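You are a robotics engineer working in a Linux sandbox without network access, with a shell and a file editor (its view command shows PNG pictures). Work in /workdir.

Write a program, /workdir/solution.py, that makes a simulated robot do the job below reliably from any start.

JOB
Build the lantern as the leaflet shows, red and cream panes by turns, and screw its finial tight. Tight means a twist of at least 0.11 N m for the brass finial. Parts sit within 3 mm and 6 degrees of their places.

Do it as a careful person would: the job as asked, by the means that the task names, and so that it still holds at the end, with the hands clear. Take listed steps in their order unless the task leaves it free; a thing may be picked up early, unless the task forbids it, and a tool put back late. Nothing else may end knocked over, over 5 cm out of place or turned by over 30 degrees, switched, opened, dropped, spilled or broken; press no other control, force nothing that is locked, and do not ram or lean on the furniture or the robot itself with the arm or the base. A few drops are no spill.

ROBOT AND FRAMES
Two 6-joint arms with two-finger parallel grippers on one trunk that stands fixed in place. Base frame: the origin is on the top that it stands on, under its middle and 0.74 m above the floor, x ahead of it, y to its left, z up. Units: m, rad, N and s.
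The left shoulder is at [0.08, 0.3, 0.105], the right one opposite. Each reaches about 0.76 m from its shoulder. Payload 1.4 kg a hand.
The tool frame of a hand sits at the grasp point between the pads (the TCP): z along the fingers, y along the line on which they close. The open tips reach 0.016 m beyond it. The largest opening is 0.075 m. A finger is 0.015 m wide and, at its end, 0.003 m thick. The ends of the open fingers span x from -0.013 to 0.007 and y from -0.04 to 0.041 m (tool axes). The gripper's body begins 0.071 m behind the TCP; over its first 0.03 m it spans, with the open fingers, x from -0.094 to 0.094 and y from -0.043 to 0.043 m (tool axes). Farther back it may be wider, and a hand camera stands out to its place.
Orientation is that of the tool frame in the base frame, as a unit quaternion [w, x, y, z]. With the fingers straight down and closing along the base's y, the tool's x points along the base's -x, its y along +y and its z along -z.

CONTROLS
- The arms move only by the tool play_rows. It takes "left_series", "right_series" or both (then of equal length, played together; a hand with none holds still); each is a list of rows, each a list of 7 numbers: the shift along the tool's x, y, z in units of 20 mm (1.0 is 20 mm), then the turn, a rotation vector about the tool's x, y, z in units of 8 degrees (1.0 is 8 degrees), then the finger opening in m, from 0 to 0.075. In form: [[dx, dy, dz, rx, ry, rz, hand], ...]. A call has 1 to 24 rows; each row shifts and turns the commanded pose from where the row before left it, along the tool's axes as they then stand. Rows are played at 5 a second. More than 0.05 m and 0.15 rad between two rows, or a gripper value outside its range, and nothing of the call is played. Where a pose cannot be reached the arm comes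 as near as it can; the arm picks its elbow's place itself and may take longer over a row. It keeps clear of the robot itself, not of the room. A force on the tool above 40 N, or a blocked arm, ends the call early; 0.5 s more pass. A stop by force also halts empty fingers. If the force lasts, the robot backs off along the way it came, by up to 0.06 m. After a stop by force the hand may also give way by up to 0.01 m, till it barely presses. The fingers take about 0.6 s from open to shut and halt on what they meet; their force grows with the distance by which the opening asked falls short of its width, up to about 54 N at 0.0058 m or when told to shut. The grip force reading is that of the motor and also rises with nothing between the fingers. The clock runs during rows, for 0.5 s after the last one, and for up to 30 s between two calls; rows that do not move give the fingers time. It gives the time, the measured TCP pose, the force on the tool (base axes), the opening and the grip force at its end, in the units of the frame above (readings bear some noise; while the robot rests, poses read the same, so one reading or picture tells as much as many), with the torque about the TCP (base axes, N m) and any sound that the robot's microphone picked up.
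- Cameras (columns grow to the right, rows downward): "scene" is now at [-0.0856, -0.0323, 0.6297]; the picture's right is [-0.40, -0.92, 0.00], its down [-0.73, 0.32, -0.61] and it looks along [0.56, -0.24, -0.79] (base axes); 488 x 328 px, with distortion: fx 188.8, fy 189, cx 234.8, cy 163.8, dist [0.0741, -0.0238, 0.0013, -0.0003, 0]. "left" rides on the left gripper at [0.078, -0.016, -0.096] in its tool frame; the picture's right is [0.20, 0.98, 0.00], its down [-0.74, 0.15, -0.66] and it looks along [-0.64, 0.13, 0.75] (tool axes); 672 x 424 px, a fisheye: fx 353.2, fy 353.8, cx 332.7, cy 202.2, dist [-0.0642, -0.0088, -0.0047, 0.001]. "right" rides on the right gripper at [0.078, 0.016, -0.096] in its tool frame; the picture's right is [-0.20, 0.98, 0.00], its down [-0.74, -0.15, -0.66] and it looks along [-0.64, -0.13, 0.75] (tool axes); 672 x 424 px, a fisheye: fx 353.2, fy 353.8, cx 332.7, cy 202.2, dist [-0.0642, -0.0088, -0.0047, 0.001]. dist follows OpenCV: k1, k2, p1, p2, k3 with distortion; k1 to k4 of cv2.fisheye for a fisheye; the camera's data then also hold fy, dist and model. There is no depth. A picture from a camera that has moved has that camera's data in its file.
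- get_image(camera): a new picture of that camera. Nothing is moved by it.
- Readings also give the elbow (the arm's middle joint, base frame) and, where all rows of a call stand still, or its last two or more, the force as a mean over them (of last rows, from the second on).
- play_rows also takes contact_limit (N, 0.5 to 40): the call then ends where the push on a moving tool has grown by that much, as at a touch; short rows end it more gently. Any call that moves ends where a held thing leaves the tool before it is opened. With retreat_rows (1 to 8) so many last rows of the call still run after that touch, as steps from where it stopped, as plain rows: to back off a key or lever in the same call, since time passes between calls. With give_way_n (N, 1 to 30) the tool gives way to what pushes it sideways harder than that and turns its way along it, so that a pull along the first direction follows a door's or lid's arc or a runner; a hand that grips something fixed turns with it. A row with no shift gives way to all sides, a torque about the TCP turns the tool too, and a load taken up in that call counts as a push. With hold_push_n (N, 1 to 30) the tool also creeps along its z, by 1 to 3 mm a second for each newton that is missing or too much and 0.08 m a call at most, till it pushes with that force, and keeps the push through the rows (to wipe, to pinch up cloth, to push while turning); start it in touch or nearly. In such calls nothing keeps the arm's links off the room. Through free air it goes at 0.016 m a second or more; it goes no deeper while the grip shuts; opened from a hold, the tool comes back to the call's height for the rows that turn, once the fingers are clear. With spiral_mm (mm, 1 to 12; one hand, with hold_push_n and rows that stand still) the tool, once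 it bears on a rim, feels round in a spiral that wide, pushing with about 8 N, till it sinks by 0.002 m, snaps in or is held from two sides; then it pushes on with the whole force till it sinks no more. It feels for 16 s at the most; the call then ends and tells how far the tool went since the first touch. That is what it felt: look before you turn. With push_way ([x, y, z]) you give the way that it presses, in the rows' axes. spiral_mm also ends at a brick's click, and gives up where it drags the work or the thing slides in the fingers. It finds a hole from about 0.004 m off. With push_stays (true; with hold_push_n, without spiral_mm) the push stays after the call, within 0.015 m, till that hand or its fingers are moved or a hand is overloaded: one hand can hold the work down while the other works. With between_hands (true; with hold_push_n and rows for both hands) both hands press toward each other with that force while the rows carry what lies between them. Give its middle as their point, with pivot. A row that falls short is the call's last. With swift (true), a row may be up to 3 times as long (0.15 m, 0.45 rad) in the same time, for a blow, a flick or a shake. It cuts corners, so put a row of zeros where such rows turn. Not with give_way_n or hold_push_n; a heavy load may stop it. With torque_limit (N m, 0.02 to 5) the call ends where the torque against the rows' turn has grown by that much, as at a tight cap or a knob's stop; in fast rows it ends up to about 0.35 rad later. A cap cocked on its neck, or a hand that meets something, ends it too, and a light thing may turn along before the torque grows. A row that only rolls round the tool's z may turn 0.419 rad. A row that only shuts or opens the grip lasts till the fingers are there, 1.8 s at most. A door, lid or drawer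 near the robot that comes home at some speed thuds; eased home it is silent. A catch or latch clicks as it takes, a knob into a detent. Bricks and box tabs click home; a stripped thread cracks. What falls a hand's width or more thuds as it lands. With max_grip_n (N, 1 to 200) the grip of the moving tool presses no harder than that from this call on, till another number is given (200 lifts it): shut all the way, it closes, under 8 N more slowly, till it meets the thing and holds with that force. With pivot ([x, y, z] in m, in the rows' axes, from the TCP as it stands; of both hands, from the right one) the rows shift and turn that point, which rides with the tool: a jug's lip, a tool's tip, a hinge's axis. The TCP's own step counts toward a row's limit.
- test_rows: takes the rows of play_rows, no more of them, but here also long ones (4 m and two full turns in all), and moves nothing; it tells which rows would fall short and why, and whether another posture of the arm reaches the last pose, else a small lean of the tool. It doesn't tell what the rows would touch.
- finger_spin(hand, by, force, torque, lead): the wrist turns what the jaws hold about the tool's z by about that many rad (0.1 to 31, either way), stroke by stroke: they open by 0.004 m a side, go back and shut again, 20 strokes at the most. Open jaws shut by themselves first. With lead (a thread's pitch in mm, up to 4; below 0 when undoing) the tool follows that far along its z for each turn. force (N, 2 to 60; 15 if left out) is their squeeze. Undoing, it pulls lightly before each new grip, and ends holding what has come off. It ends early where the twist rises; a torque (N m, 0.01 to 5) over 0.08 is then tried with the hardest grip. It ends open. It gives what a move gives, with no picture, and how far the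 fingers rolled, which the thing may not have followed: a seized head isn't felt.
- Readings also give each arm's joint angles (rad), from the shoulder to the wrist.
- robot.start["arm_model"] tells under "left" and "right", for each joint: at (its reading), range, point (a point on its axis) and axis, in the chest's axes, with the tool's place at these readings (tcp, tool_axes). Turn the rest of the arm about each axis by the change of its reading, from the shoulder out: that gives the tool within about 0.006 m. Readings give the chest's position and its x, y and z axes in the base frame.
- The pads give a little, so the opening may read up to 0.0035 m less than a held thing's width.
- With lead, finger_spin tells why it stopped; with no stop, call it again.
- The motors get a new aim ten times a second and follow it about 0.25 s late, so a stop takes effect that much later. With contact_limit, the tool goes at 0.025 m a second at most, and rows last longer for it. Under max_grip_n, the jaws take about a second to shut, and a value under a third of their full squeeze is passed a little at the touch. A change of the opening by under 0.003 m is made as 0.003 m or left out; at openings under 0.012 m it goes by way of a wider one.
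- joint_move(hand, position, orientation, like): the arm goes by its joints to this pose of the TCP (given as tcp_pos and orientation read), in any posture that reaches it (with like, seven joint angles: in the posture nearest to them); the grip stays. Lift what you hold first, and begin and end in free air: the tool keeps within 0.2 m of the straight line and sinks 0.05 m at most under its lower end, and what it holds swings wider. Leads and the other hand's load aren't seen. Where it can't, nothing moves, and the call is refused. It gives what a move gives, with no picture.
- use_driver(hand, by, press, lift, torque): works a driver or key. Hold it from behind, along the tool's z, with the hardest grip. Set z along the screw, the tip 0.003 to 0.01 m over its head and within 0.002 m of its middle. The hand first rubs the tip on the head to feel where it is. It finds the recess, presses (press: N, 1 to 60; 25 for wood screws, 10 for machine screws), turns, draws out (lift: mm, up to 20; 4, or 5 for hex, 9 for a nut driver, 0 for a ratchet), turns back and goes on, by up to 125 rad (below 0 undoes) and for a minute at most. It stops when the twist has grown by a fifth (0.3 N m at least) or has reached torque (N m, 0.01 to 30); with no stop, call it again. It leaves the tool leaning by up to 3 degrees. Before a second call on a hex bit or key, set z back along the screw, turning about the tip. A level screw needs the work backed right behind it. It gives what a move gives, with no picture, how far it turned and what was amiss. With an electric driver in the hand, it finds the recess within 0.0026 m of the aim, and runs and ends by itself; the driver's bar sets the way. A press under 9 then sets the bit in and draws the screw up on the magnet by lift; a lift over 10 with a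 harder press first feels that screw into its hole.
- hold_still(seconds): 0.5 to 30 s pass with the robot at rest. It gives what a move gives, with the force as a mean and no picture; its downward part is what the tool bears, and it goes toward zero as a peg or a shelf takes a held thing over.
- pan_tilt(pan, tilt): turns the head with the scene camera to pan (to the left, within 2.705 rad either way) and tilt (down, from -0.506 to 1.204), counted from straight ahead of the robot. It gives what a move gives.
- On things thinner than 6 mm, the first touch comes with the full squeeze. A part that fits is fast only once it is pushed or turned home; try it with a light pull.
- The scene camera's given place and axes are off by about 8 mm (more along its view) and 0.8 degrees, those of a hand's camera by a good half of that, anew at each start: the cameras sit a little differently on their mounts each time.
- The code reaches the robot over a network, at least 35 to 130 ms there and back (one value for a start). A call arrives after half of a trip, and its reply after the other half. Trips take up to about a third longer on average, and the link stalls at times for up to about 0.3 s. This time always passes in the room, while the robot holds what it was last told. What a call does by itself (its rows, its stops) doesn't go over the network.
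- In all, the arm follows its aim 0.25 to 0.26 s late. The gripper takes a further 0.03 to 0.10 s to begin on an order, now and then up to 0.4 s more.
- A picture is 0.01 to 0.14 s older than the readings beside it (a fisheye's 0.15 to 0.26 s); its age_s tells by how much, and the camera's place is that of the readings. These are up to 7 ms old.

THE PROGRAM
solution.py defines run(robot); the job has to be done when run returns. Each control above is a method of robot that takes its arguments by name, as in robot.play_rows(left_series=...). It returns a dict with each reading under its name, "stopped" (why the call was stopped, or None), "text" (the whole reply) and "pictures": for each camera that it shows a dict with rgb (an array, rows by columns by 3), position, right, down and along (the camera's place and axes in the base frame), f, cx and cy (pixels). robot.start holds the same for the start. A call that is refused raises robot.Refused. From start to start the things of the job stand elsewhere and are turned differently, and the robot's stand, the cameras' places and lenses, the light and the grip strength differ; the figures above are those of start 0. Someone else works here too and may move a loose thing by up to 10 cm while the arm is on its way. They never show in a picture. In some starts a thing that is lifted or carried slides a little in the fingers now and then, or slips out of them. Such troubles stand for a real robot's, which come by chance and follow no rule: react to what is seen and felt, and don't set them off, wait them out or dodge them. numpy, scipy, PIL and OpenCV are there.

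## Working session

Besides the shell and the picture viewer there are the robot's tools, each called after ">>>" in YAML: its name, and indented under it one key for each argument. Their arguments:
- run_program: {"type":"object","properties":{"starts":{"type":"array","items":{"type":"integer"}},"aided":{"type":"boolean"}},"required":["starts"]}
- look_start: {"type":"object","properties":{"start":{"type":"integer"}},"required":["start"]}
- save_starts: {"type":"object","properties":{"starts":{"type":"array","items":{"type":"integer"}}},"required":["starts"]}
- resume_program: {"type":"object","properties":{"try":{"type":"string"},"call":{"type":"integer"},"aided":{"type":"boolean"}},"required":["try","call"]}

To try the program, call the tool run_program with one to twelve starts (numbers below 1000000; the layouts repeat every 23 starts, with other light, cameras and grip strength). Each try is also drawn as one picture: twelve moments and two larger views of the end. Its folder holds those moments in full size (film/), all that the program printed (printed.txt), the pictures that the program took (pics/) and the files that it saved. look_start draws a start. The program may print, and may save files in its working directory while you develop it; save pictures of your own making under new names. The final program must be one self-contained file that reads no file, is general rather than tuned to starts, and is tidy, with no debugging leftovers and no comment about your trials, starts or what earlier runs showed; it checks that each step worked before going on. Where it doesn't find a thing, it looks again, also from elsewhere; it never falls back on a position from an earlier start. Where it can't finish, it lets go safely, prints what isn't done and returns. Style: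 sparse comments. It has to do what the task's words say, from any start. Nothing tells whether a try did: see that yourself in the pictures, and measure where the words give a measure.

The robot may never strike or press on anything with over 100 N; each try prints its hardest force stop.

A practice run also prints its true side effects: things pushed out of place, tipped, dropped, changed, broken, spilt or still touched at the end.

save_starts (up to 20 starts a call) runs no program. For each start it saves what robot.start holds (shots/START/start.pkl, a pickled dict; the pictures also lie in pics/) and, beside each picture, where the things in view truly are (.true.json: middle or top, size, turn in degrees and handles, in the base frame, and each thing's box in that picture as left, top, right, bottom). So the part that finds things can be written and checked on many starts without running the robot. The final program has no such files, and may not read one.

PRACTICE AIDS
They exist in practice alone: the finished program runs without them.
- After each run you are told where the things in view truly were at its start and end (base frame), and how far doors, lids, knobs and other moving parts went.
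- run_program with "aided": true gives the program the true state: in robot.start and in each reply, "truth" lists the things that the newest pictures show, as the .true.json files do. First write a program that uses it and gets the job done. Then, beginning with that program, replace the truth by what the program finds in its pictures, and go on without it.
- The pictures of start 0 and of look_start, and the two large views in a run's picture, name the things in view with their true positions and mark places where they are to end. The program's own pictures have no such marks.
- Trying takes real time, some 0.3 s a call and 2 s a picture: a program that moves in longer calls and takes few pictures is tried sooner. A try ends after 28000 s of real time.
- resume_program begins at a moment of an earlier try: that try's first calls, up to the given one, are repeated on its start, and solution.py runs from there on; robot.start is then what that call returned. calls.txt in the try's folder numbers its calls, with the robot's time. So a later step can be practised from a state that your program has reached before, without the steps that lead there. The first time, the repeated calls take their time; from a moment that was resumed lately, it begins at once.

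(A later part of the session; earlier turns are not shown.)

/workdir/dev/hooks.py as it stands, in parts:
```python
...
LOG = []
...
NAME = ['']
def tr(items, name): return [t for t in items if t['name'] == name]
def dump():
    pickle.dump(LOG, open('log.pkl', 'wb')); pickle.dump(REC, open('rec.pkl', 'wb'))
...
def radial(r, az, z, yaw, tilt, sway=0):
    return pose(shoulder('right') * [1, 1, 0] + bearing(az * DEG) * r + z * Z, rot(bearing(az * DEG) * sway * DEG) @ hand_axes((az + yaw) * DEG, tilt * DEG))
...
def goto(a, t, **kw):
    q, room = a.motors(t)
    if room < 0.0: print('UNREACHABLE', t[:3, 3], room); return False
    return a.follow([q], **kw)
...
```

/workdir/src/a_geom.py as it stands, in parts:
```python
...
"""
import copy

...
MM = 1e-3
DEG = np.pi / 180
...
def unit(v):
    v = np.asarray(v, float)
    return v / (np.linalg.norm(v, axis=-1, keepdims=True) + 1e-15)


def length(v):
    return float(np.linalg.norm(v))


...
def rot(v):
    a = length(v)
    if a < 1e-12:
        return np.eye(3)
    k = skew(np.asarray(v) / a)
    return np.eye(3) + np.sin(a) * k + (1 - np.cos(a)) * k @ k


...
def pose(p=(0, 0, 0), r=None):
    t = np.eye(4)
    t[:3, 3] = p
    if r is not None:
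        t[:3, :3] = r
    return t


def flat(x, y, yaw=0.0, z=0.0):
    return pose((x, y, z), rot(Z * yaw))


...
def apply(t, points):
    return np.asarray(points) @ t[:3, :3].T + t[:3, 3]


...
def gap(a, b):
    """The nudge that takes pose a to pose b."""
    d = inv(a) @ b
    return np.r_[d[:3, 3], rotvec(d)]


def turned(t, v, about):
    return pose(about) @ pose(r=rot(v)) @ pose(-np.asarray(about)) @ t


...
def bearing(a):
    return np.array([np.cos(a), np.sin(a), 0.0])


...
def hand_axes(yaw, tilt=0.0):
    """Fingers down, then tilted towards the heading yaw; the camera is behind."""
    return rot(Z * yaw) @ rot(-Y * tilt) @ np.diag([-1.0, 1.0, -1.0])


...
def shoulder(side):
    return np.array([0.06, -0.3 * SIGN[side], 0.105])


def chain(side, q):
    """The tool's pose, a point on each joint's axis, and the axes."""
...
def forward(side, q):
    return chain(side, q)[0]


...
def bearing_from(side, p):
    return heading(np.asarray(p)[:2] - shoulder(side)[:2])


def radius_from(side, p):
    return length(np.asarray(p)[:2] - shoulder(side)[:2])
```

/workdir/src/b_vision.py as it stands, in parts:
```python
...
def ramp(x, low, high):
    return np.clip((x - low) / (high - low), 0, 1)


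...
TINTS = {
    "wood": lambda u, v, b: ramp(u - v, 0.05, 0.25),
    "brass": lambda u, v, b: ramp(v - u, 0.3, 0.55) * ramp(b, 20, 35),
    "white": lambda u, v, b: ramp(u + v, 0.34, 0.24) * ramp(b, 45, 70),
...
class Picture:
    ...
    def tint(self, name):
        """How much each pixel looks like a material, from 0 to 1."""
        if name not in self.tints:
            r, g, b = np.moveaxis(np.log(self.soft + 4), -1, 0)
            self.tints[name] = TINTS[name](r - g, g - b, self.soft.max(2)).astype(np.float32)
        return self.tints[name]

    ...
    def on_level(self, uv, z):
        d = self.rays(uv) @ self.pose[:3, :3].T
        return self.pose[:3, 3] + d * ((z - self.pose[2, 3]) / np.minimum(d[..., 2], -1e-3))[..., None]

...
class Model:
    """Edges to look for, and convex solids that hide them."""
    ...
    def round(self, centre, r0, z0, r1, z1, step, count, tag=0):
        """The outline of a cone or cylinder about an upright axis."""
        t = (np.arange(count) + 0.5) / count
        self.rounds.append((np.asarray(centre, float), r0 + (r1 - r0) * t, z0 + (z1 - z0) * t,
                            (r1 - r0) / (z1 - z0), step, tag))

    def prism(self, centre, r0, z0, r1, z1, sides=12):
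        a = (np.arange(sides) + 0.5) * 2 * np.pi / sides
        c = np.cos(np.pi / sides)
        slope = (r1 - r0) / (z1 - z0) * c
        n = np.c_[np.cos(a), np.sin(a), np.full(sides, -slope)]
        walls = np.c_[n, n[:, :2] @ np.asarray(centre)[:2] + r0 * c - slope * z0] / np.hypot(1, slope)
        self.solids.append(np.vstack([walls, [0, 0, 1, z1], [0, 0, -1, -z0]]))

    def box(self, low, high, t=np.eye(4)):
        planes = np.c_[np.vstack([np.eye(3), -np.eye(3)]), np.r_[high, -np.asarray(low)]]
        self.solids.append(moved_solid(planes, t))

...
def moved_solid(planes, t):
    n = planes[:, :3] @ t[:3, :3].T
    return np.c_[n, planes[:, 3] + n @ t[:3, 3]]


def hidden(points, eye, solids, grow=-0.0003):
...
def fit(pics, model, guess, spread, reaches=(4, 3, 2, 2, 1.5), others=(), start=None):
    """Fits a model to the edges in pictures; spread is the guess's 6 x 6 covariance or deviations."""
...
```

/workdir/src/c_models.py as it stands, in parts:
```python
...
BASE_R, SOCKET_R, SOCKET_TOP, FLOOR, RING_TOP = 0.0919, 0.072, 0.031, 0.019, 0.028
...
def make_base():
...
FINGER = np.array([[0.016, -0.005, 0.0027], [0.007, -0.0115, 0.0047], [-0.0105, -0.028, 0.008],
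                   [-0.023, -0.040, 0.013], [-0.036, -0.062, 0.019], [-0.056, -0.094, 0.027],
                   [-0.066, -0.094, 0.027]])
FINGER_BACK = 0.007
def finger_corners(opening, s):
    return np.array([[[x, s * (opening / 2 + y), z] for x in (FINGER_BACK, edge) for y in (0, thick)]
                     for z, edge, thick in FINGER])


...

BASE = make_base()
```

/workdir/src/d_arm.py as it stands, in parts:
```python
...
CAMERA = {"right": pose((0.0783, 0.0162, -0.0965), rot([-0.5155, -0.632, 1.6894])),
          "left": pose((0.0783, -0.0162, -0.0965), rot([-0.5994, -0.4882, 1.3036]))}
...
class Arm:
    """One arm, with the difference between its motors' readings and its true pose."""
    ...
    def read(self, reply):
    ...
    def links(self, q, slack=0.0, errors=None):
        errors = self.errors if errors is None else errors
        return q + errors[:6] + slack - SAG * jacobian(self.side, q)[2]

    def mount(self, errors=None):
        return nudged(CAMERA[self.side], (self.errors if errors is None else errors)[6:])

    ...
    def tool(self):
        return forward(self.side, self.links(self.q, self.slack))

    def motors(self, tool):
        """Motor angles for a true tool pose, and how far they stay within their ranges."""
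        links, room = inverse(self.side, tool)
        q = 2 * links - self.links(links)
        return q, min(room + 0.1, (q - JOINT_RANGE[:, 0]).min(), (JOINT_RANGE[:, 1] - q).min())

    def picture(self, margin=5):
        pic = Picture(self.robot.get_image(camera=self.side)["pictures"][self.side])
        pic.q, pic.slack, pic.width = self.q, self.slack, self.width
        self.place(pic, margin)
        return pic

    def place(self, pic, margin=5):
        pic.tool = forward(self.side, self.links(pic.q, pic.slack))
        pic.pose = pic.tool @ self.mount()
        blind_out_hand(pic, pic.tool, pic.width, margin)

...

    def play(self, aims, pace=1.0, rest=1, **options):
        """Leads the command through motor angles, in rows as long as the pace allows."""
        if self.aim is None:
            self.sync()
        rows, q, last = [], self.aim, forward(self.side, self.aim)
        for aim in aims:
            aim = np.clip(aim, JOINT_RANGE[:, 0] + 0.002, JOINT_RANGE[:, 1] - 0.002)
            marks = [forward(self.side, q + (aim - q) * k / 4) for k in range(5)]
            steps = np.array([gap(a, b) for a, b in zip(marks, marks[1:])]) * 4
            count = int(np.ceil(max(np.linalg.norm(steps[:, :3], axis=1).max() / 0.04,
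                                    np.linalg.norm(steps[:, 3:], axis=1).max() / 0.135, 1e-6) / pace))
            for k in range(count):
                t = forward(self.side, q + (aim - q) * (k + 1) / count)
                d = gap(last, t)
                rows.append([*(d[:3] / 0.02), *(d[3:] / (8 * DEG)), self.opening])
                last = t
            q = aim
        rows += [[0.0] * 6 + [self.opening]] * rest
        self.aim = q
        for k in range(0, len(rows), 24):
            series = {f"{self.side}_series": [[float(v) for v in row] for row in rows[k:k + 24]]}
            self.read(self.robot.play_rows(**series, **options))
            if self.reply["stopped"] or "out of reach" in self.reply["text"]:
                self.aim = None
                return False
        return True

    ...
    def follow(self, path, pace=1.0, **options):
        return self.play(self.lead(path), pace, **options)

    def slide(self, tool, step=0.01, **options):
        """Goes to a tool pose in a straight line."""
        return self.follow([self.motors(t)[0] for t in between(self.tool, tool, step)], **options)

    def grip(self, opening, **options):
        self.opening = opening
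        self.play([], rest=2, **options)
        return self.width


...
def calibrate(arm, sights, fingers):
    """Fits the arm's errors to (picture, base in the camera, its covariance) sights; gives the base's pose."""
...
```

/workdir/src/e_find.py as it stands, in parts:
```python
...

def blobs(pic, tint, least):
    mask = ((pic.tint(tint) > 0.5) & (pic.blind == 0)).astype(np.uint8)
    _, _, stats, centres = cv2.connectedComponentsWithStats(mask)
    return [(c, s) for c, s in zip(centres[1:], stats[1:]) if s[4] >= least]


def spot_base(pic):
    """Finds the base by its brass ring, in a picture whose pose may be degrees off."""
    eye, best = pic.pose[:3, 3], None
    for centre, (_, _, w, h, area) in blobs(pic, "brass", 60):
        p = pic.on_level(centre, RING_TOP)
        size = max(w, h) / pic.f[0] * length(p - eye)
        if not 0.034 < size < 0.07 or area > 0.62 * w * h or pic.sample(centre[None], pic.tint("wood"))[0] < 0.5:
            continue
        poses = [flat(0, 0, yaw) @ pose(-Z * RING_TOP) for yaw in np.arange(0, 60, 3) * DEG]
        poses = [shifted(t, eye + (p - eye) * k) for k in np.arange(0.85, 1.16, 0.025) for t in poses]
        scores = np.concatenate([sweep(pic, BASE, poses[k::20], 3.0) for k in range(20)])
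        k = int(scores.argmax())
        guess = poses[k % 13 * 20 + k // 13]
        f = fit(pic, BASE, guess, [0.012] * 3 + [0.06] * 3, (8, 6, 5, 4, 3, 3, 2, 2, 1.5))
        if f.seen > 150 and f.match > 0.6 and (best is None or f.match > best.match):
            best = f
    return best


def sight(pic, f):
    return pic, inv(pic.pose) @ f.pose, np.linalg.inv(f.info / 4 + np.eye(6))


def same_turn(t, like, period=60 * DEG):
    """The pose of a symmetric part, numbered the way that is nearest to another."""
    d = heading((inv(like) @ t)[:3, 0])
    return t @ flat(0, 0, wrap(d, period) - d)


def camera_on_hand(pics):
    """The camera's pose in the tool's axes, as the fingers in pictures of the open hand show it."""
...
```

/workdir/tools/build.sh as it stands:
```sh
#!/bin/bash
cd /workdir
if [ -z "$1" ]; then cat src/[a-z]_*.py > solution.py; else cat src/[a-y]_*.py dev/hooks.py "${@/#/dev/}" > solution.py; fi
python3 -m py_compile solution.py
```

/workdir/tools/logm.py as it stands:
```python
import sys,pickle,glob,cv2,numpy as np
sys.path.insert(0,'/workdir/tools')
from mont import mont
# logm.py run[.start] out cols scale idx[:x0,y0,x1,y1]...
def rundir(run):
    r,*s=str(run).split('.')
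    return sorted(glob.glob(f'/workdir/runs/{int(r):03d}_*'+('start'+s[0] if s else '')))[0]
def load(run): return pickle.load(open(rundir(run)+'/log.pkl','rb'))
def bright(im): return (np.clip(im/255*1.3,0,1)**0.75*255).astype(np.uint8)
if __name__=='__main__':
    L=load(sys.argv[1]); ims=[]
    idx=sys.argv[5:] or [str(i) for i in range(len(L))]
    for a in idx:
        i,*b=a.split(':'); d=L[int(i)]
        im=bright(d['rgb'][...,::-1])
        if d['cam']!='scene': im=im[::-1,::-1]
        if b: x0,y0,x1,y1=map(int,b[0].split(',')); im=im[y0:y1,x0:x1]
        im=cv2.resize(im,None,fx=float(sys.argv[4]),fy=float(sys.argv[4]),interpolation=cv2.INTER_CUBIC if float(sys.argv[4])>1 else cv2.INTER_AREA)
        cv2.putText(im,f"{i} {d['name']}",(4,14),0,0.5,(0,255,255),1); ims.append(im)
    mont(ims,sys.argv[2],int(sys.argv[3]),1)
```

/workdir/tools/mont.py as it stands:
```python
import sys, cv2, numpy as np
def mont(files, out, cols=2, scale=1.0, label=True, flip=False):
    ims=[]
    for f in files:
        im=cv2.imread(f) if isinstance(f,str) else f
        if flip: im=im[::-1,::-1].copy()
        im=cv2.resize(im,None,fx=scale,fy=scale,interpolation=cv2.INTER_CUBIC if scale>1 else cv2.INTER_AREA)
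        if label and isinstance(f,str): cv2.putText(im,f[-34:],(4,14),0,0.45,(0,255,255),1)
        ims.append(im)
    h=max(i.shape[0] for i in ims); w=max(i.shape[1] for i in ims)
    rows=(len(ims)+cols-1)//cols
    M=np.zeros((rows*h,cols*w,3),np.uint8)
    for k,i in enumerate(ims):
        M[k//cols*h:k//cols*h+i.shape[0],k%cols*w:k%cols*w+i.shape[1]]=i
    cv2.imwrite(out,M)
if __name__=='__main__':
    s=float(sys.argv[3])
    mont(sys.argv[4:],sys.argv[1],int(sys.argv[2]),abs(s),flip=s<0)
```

View /workdir/view/a.png

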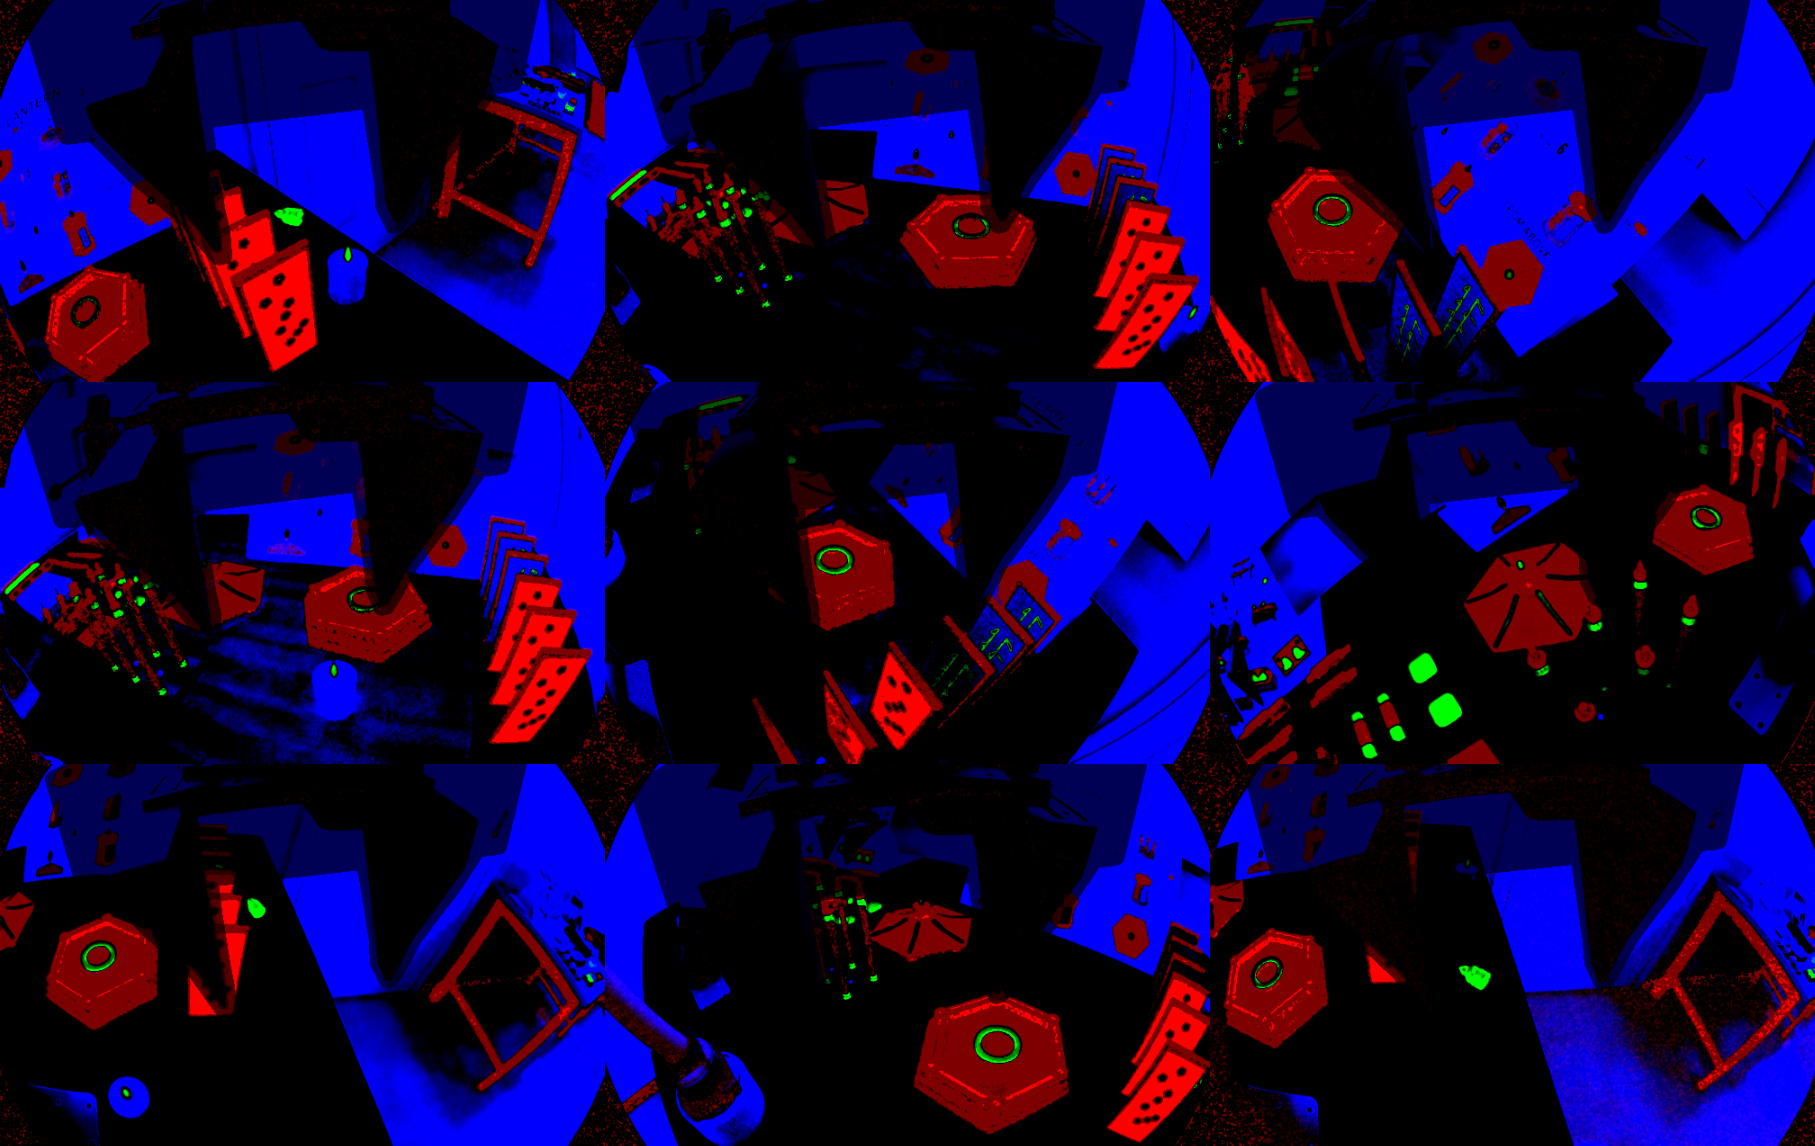

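```bash
cd /workdir; python3 tools/logm.py 7 view/a.png 3 0.95 0 1 2 3 4 15
```

```text
(no output)
```

View /workdir/view/a.png

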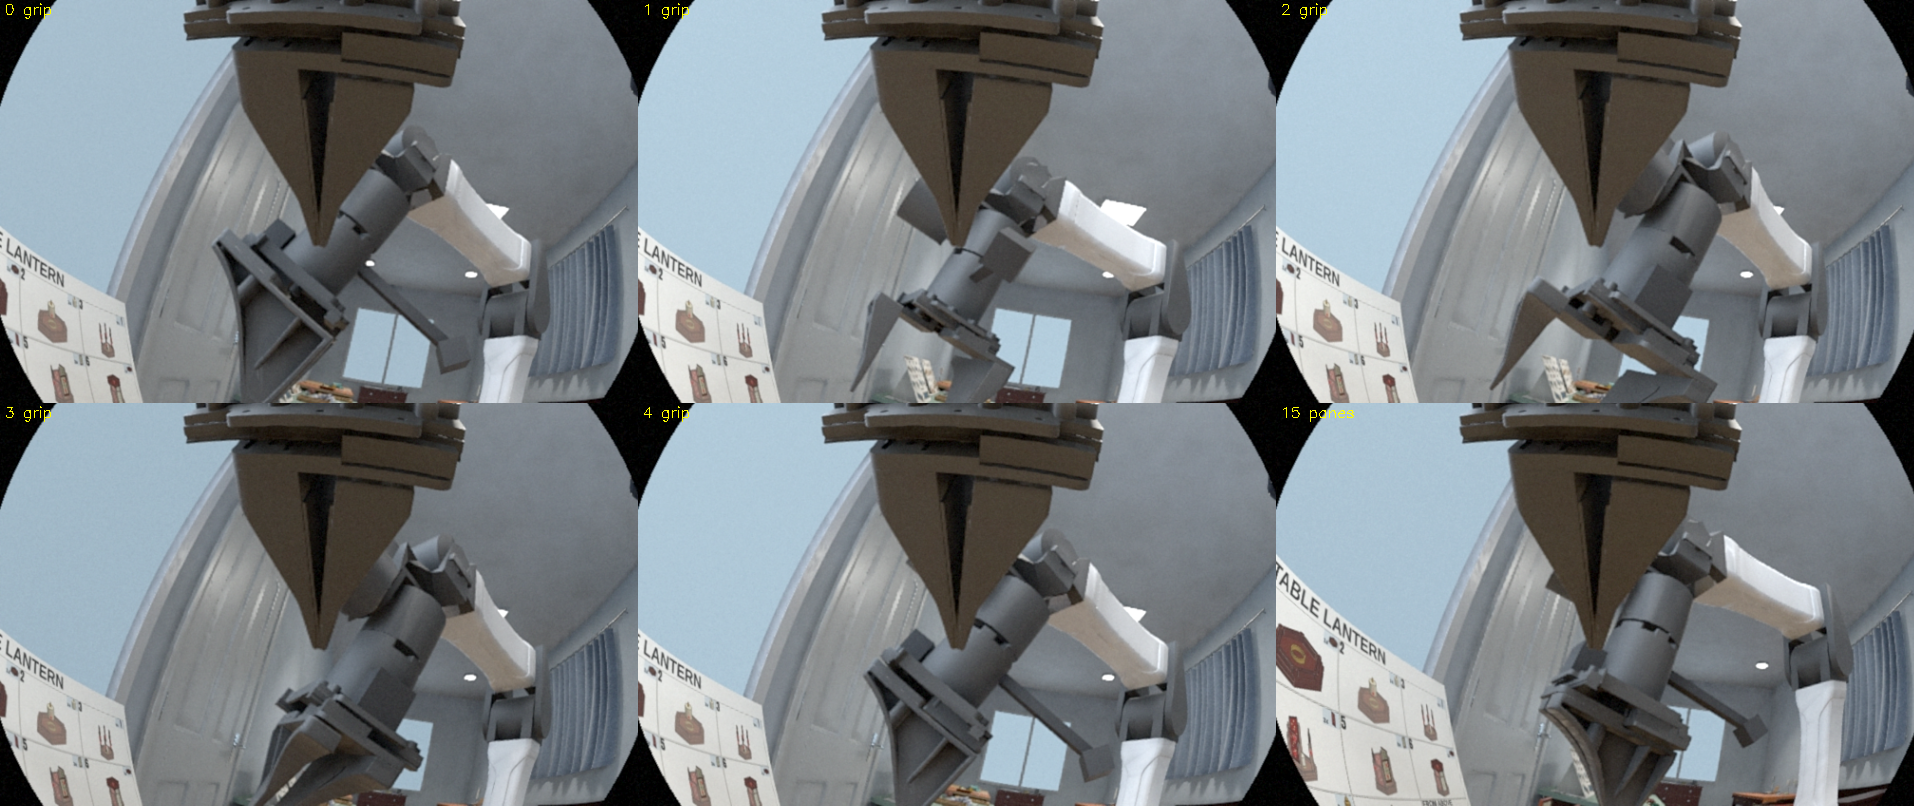

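```bash
cd /workdir; python3 - <<'E'
s=open('src/b_vision.py').read()
s=s.replace('"wood": lambda u, v, b: ramp(u - v, 0.05, 0.25),','"wood": lambda u, v, b: ramp(u, 0.33, 0.47),')
s=s.replace('ramp(v - u, 0.3, 0.55)','ramp(v - u, 0.25, 0.5)')
open('src/b_vision.py','w').write(s)
s=open('src/d_arm.py').read()
s=s.replace("def play(self, aims, pace=1.0, rest=1, **options)","def play(self, aims, pace=1.0, rest=3, **options)")
s=s.replace("        self.play([], rest=2, **options)","        self.play([], **options)")
open('src/d_arm.py','w').write(s)
s=open('src/e_find.py').read()
a=s.index("def blobs"); b=s.index("        poses = [flat(0, 0, yaw)")
s=s[:a]+'''def spot_base(pic):
    """Finds the base by the wood inside its ring, in a picture whose pose may be degrees off."""
    eye, best = pic.pose[:3, 3], None
    _, _, stats, centres = cv2.connectedComponentsWithStats(
        ((pic.tint("wood") > 0.9) & (pic.blind == 0)).astype(np.uint8), connectivity=4)
    for centre, (_, _, w, h, area) in zip(centres[1:], stats[1:]):
        p = pic.on_level(centre, RING_TOP)
        size = max(w, h) / pic.f[0] * length(p - eye)
        if not 0.027 < size < 0.052 or area < 0.65 * w * h or min(w, h) < 12:
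            continue
'''+s[b:]
open('src/e_find.py','w').write(s)
s=open('src/c_models.py').read()
s=s.replace("BASE = make_base()","""def make_post():
    m = Model()
    m.prism((0, 0), POST_R, 0, POST_R, POST_LENGTH, 8)
    return m


def make_pane():
    m = Model()
    m.box((-PANE[0] / 2, -PANE[1] / 2, 0), (PANE[0] / 2, PANE[1] / 2, PANE[2]))
    return m


def make_candle():
    m = Model()
    m.prism((0, 0), 0.019, 0, 0.019, 0.066)
    return m


def make_roof():
    m = Model()
    m.prism((0, 0), 0.092, 0, 0.092, 0.02, 6)
    m.prism((0, 0), 0.092, 0.02, 0.015, 0.045, 6)
    m.prism((0, 0), 0.013, 0, 0.013, 0.068)
    return m


def make_finial():
    m = Model()
    m.prism((0, 0), 0.013, 0, 0.013, 0.041)
    return m


POST_R, POST_LENGTH = 0.0065, 0.146
PANE = np.array([0.005, 0.052, 0.132])
BASE, POST, CANDLE, ROOF, FINIAL = make_base(), make_post(), make_candle(), make_roof(), make_finial()
RED = CREAM = make_pane()""")
open('src/c_models.py','w').write(s)
E
cat > src/f_plan.py <<'E'


# ---------------------------------------------------------------- keeping clear

def strung(a, b, count, radius=0.0):
    t = np.linspace(0, 1, count)[:, None]
    return np.c_[np.asarray(a) * (1 - t) + np.asarray(b) * t, np.full(count, radius)]


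@functools.lru_cache(64)
def hand_balls(opening):
    """Balls (x, y, z, radius) that outline the hand, in the tool's axes."""
    rows = []
    for s in (-1, 1):
        c = finger_corners(opening, s)
        for i in range(len(c)):
            count = 2 + int((FINGER_BACK - FINGER[i, 1]) / 0.014)
            rows += [strung(c[i, 0], c[i, 2], count), strung(c[i, 1], c[i, 3], count)]
            if i:
                rows += [strung(c[i - 1, k], c[i, k], 3)[1:2] for k in range(4)]
    rows += [strung((-0.084, y, -0.074), (0.002, y, -0.074), 5, 0.012) for y in np.linspace(-0.04, 0.04, 5)]
    rows += [strung((-0.01, 0, -0.1), (0.07, 0.016, -0.1), 5, 0.007), [[0.083, 0.016, -0.1, 0.019]],
             strung((-0.044, 0, -0.11), (-0.044, 0, -0.17), 3, 0.038)]
    return np.vstack(rows)


class Room:
    """Convex solids on the table, and what the hand carries."""

    def __init__(self, arm, solids, load=None, opening=None):
        solids = [np.array([[0, 0, 1.0, 0]])] + list(solids)
        self.arm, self.planes = arm, np.vstack(solids).astype(np.float32)
        self.firsts = np.cumsum([0] + [len(s) for s in solids[:-1]])
        self.balls = hand_balls(round(arm.opening if opening is None else opening, 3))
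        if load is not None:
            self.balls = np.vstack([self.balls, load])

    def gaps(self, balls):
        d = self.planes[:, :3] @ balls[:, :3].T.astype(np.float32) - self.planes[:, 3:]
        return np.maximum.reduceat(d, self.firsts).min(0) - balls[:, 3]

    def clearance(self, q):
        t, p, _ = chain(self.arm.side, self.arm.links(q))
        limbs = [strung(p[1], p[2], 8, 0.034)[2:], strung(p[2], p[3], 8, 0.036), strung(p[3], p[4], 3, 0.04)]
        return float(self.gaps(np.vstack([np.c_[apply(t, self.balls[:, :3]), self.balls[:, 3]]] + limbs)).min())

    def route(self, start, goal, margin=0.018):
        """Motor angles that lead from start to goal, or None."""
        ends = [(q, min(self.clearance(q), margin) - 0.002) for q in (start, goal)]

        def free(a, b):
            t, span = 0.0, apart(a, b)
            while t < 1:
                q = a + (b - a) * t
                spare = self.clearance(q) - min([margin] + [c + 0.12 * apart(q, e) for e, c in ends])
                if spare < 0:
                    return False
                t += max(spare, 0.008) / (span + 1e-9)
            return True

        if free(start, goal):
            return [goal]
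        rng = np.random.default_rng(0)
        trees = [[(start, None)], [(goal, None)]]
        for n in range(1200):
            q = self.sample(rng, start, goal, n)
            if q is None:
                continue
            joined = []
            for tree in trees:
                near = sorted(tree, key=lambda node: apart(node[0], q))[:3]
                parent = next((node for node in near if free(node[0], q)), None)
                if parent is not None:
                    tree.append((q, parent))
                    joined.append(tree[-1])
            if len(joined) == 2:
                return shortened(lineage(joined[0])[::-1] + lineage(joined[1])[1:], free)[1:]
        return None

    def sample(self, rng, start, goal, n):
        t = forward(self.arm.side, self.arm.links(start + (goal - start) * np.clip(rng.uniform(-0.4, 1.4), 0, 1)))
        wide = min(1.0, 0.3 + n / 100)
        p = t[:3, 3] + wide * np.r_[rng.normal(0, 0.07, 2), rng.uniform(-0.02, 0.2)]
        t = pose(p, rot(bearing(bearing_from(self.arm.side, p) - 90 * DEG) * rng.uniform(-5, 45) * DEG * wide)
                 @ rot(Z * rng.normal(0, 0.6 * wide)) @ t[:3, :3])
        q, room = self.arm.motors(t)
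        return q if room > 0.02 and self.clearance(q) > 0.004 else None


def apart(a, b):
    """At most how far any point of the hand moves between two sets of motor angles."""
    return length((a - b) * [0.5, 0.5, 0.5, 0.4, 0.35, 0.15])


def lineage(node):
    return [node[0]] + (lineage(node[1]) if node[1] is not None else [])


def shortened(path, free):
    for _ in range(2):
        path = [q for a, b in zip(path, path[1:]) for q in (a, (a + b) / 2)] + path[-1:]
        out, i = [path[0]], 0
        while i < len(path) - 1:
            i = next((k for k in range(len(path) - 1, i + 1, -1) if free(path[i], path[k])), i + 1)
            out.append(path[i])
        path = out
    return path


def views_of(arm, point, distances):
    """Tool poses from which the camera sees a point in the open part of its picture."""
    around = bearing_from(arm.side, point)
    ray = arm.mount()[:3, :3] @ unit([0, -0.22, 1])
    for yaw, tilt, out, distance in itertools.product(range(-100, 101, 20), (-20, -5, 10, 25), (0, 10, 20), distances):
        r = rot(bearing(around - 90 * DEG) * out * DEG) @ hand_axes(around + yaw * DEG, tilt * DEG)
        yield pose(point - r @ (arm.mount()[:3, 3] + ray * distance), r)
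E
sed -i 's/^import copy/import copy\nimport functools\nimport itertools/' src/a_geom.py
cat >> dev/hooks.py <<'E'
KIND={'lantern base':'BASE','lantern roof':'ROOF','electric candle':'CANDLE','lantern post':'POST','red silk pane':'RED','cream silk pane':'CREAM','brass finial':'FINIAL'}
def truth_parts(items,off):
    out=[]
    for t in items:
        if t['name'] not in KIND: continue
        c=np.array(t['centre'])+off; k=KIND[t['name']]; yaw=t['yaw']*DEG
        if k=='FINIAL': T=pose(c,rot(Z*yaw)@rot(Y*np.pi/2))@pose(-Z*.02)
        elif k in('RED','CREAM'): T=flat(c[0],c[1],yaw+np.pi/2,.003)
        else: T=flat(c[0],c[1],yaw,.002 if k=='POST' else 0)
        out.append((k,T))
    return out
def solids_of(parts): return [moved_solid(s,T) for k,T in parts for s in globals()[k].solids]
def startup(robot):
    a=Arm(robot,'right'); b=Arm(robot,'left')
    p=b.tool[:3,3]; az=bearing_from('left',p)
    b.slide(pose(p+[-0.02,0,0.045],hand_axes(az,8*DEG)),rest=0); b.follow([b.motors(pose(shoulder('left')*[1,1,0]+bearing(0.7)*0.24+0.23*Z,hand_axes(0.7,20*DEG)))[0]],rest=0)
    p=a.tool[:3,3]; az=bearing_from('right',p)/DEG; r=radius_from('right',p)
    a.slide(radial(r-0.02,az,0.165,0,8),rest=0); goto(a,radial(0.25,az,0.22,0,18),rest=0)
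    NAME[0]='survey'; pics=[]
    def side(r,az,yaw,out): return turned(radial(r,az,0.205,yaw,0),bearing((az-90)*DEG)*out*DEG,radial(r,az,0.205,0,0)[:3,3])
    for t in [radial(0.15,az,0.195,0,14) for az in (-50,-15,20,55)]+[side(.25,az,-80,15) for az in (55,20,-15)]+[side(.25,az,80,15) for az in (-15,-50,-85)]+[side(.36,az,80,20) for az in (-50,15)]:
        goto(a,t); pics.append(a.picture(18))
    fing=camera_on_hand(pics[:6]); a.errors[6:]=gap(CAMERA['right'],fing[0])
    for p in pics: a.place(p,8)
    fs=[(p,spot_base(p)) for p in pics]; fs=[(p,f) for p,f in fs if f]
    for p,f in fs: f.pose=same_turn(f.pose,fs[0][1].pose)
    B=calibrate(a,[sight(p,fit(p,BASE,f.pose,[.005]*3+[.02]*3,(2,1.5))) for p,f in fs],fing)
    def redo(B):
        S=[];E=[]
        for p in pics:
            a.place(p); f=fit(p,BASE,B,[.006]*3+[.02]*3,(8,6,4,3,2,2,1.5))
            if f.seen>120 and f.match>0.6: S.append(sight(p,f)); E.append(np.r_[(f.pose-B)[:3,3]/MM,gap(B,f.pose)[3:]/DEG])
        E=np.array(E); print('cal',len(fs),len(S),'rms',np.sqrt((E**2).mean(0)).round(2),'max',np.abs(E).max(0).round(1),np.round(a.errors/np.r_[[DEG]*6,[MM]*3,[DEG]*3],2),B[:3,3])
        return calibrate(a,S,fing)
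    B=redo(B); B=redo(B)
    items={}
    for d in LOG:
        for t in d['truth'] or []: items[(t['name'],round(t['centre'][0]/.02),round(t['centre'][1]/.02))]=t
    items=list(items.values()); off=(B[:3,3]-tr(items,'lantern base')[0]['centre'])*[1,1,0]
    return a,b,B,truth_parts(items,off),pics,redo
def travel(a,room,t):
    q,r=a.motors(t); path=room.route(a.q,q)
    if path is None: print('NO ROUTE'); return False
    return a.follow([x for q in path for x in (q,q)][:-1])
def looks(a,solids,others,point,distances,count,keys=None):
    room=Room(a,solids); C=[]
    for t in views_of(a,point,distances):
        q,r=a.motors(t)
        if r>0.03 and radius_from('right',t[:3,3])>0.13 and room.clearance(q)>0.016 and hidden(np.array([point] if keys is None else keys),(t@a.mount())[:3,3],others).mean()<0.3: C.append((t,q,unit((t@a.mount())[:3,3]-point)))
    got=[]
    for k in range(count):
        if not C: break
        c=max(C,key=lambda c:min([length(c[2]-g[2]) for g in got]+[9])-0.05*apart(c[1],a.q)); got.append(c)
    out=[]
    for c in sorted(got,key=lambda c:c[1][5]):
        if travel(a,room,c[0]): out.append(a.picture())
    return out
E
cat > dev/e6.py <<'E'
def probe(robot):
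    a,b,B,parts,pics,redo=startup(robot)
    wall=[np.array([[-1,0,0,-0.55]]),]
    S=solids_of(parts)+wall
    NAME[0]='base'; pics+=looks(a,S,[],B[:3,3]+0.02*Z,(0.19,),5); B=redo(B); B=redo(B)
    def first(k,key): return sorted([p for p in parts if p[0]==k],key=key)[0]
    for k,key,z,d,n in (('ROOF',lambda p:0,.035,(.17,.2),7),('POST',lambda p:p[1][1,3]-.1*p[1][0,3],.12,(.14,),4),('POST',lambda p:p[1][1,3]+.1*p[1][0,3],.04,(.16,.19),3),('RED',lambda p:p[1][0,3],.09,(.15,.17),4),('CREAM',lambda p:-p[1][0,3],.09,(.15,.17),3),('FINIAL',lambda p:0,.02,(.15,.17),5),('CANDLE',lambda p:0,.04,(.15,.17),4)):
        NAME[0]=k; p=first(k,key)
        looks(a,S,solids_of([x for x in parts if x is not p]),apply(p[1],[0,0,z]),d,n)
    pickle.dump((a.errors,B,parts),open('cal.pkl','wb'))
E
tools/build.sh e6.py
```

```text
(no output)
```

>>> run_program:
  starts: [16]
  aided: true

```text
start 16: the program ran to its end; ended at 173 s after 97 calls; force stops 0; side effects: none; picture: runs/011_start16/film.png
truly, at the start (base frame, m): lantern base middle [0.395, -0.203, 0.016], turned -14.0 degrees; electric candle middle [0.263, -0.476, 0.033], turned 34.0 degrees; lantern post middle [0.207, 0.069, 0.075], turned -90.0 degrees; red silk pane middle [0.227, -0.382, 0.069], turned -90.0 degrees; lantern post middle [0.207, 0.023, 0.075], turned -90.0 degrees; cream silk pane middle [0.362, -0.382, 0.069], turned -90.0 degrees; lantern post middle [0.207, -0.023, 0.075], turned -90.0 degrees; red silk pane middle [0.272, -0.382, 0.069], turned -90.0 degrees; lantern post middle [0.253, 0.069, 0.075], turned -90.0 degrees; cream silk pane middle [0.408, -0.382, 0.069], turned -90.0 degrees; lantern post middle [0.253, 0.023, 0.075], turned -90.0 degrees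; red silk pane middle [0.317, -0.382, 0.069], turned -90.0 degrees; lantern post middle [0.253, -0.023, 0.075], turned -90.0 degrees; cream silk pane middle [0.452, -0.382, 0.069], turned -90.0 degrees; lantern roof middle [0.392, 0.031, 0.034], turned -88.0 degrees; brass finial middle [0.41, -0.501, 0.012], turned -60.0 degrees
truly, at the end (base frame, m): lantern base middle [0.395, -0.203, 0.016], turned -14.0 degrees; electric candle middle [0.263, -0.476, 0.033], turned 34.0 degrees; lantern post middle [0.207, 0.069, 0.075], turned -90.0 degrees; red silk pane middle [0.227, -0.382, 0.069], turned -90.0 degrees; lantern post middle [0.207, 0.023, 0.075], turned -90.0 degrees; cream silk pane middle [0.362, -0.382, 0.069], turned -90.0 degrees; lantern post middle [0.207, -0.023, 0.075], turned -90.0 degrees; red silk pane middle [0.272, -0.382, 0.069], turned -90.0 degrees; lantern post middle [0.253, 0.069, 0.075], turned -90.0 degrees; cream silk pane middle [0.408, -0.382, 0.069], turned -90.0 degrees; lantern post middle [0.253, 0.023, 0.075], turned -90.0 degrees; red silk pane middle [0.317, -0.382, 0.069], turned -90.0 degrees; lantern post middle [0.253, -0.023, 0.075], turned -90.0 degrees; cream silk pane middle [0.452, -0.382, 0.069], turned -90.0 degrees; lantern roof middle [0.392, 0.031, 0.034], turned -88.0 degrees; brass finial middle [0.41, -0.501, 0.012], turned -60.0 degrees
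cal 5 8 rms [1.55 1.44 0.78 0.19 0.31 0.24] max [3.6 2.6 1.7 0.3 0.5 0.4] [ 0.    0.27 -1.43 -2.55 -0.35 -0.54  1.39 -2.82  3.17  0.16  0.59  0.16] [ 0.4105 -0.2014 -0.0009]
cal 5 8 rms [0.68 1.25 0.38 0.24 0.25 0.24] max [1.2 2.8 0.9 0.3 0.6 0.3] [-0.    0.23 -2.19 -2.01 -0.43 -0.6   1.38 -3.    3.75  0.21  0.42  0.03] [ 0.4102 -0.2016  0.0026]
cal 5 11 rms [2.22 1.42 0.38 0.22 0.21 0.21] max [5.2 2.8 0.9 0.3 0.6 0.4] [ 0.    0.22 -2.19 -2.01 -0.44 -0.59  1.39 -3.01  3.74  0.2   0.42  0.02] [ 0.4102 -0.2016  0.0026]
cal 5 13 rms [0.96 1.34 0.53 0.23 0.2  0.21] max [1.6 2.7 1.2 0.4 0.6 0.4] [ 0.   -0.22  0.3  -4.04 -0.53 -0.92  0.97 -2.35  2.79  0.17  0.34  0.19] [ 0.4106 -0.2009 -0.0051]
   [RED 128.5] None right hand out of reach, approached as far as the arm can: row 15 (row 15: the arm would meet the robot's body; short by 0.017 m and 0.105 rad)
   [RED 130.2] None right hand out of reach, approached as far as the arm can: row 1 (row 1: the arm would meet the robot's body; short by 0.005 m and 0.07 rad)
   [RED 131.9] None right hand out of reach, approached as far as the arm can: row 1 (row 1: the arm would meet the robot's body; short by 0.009 m and 0.105 rad)
```

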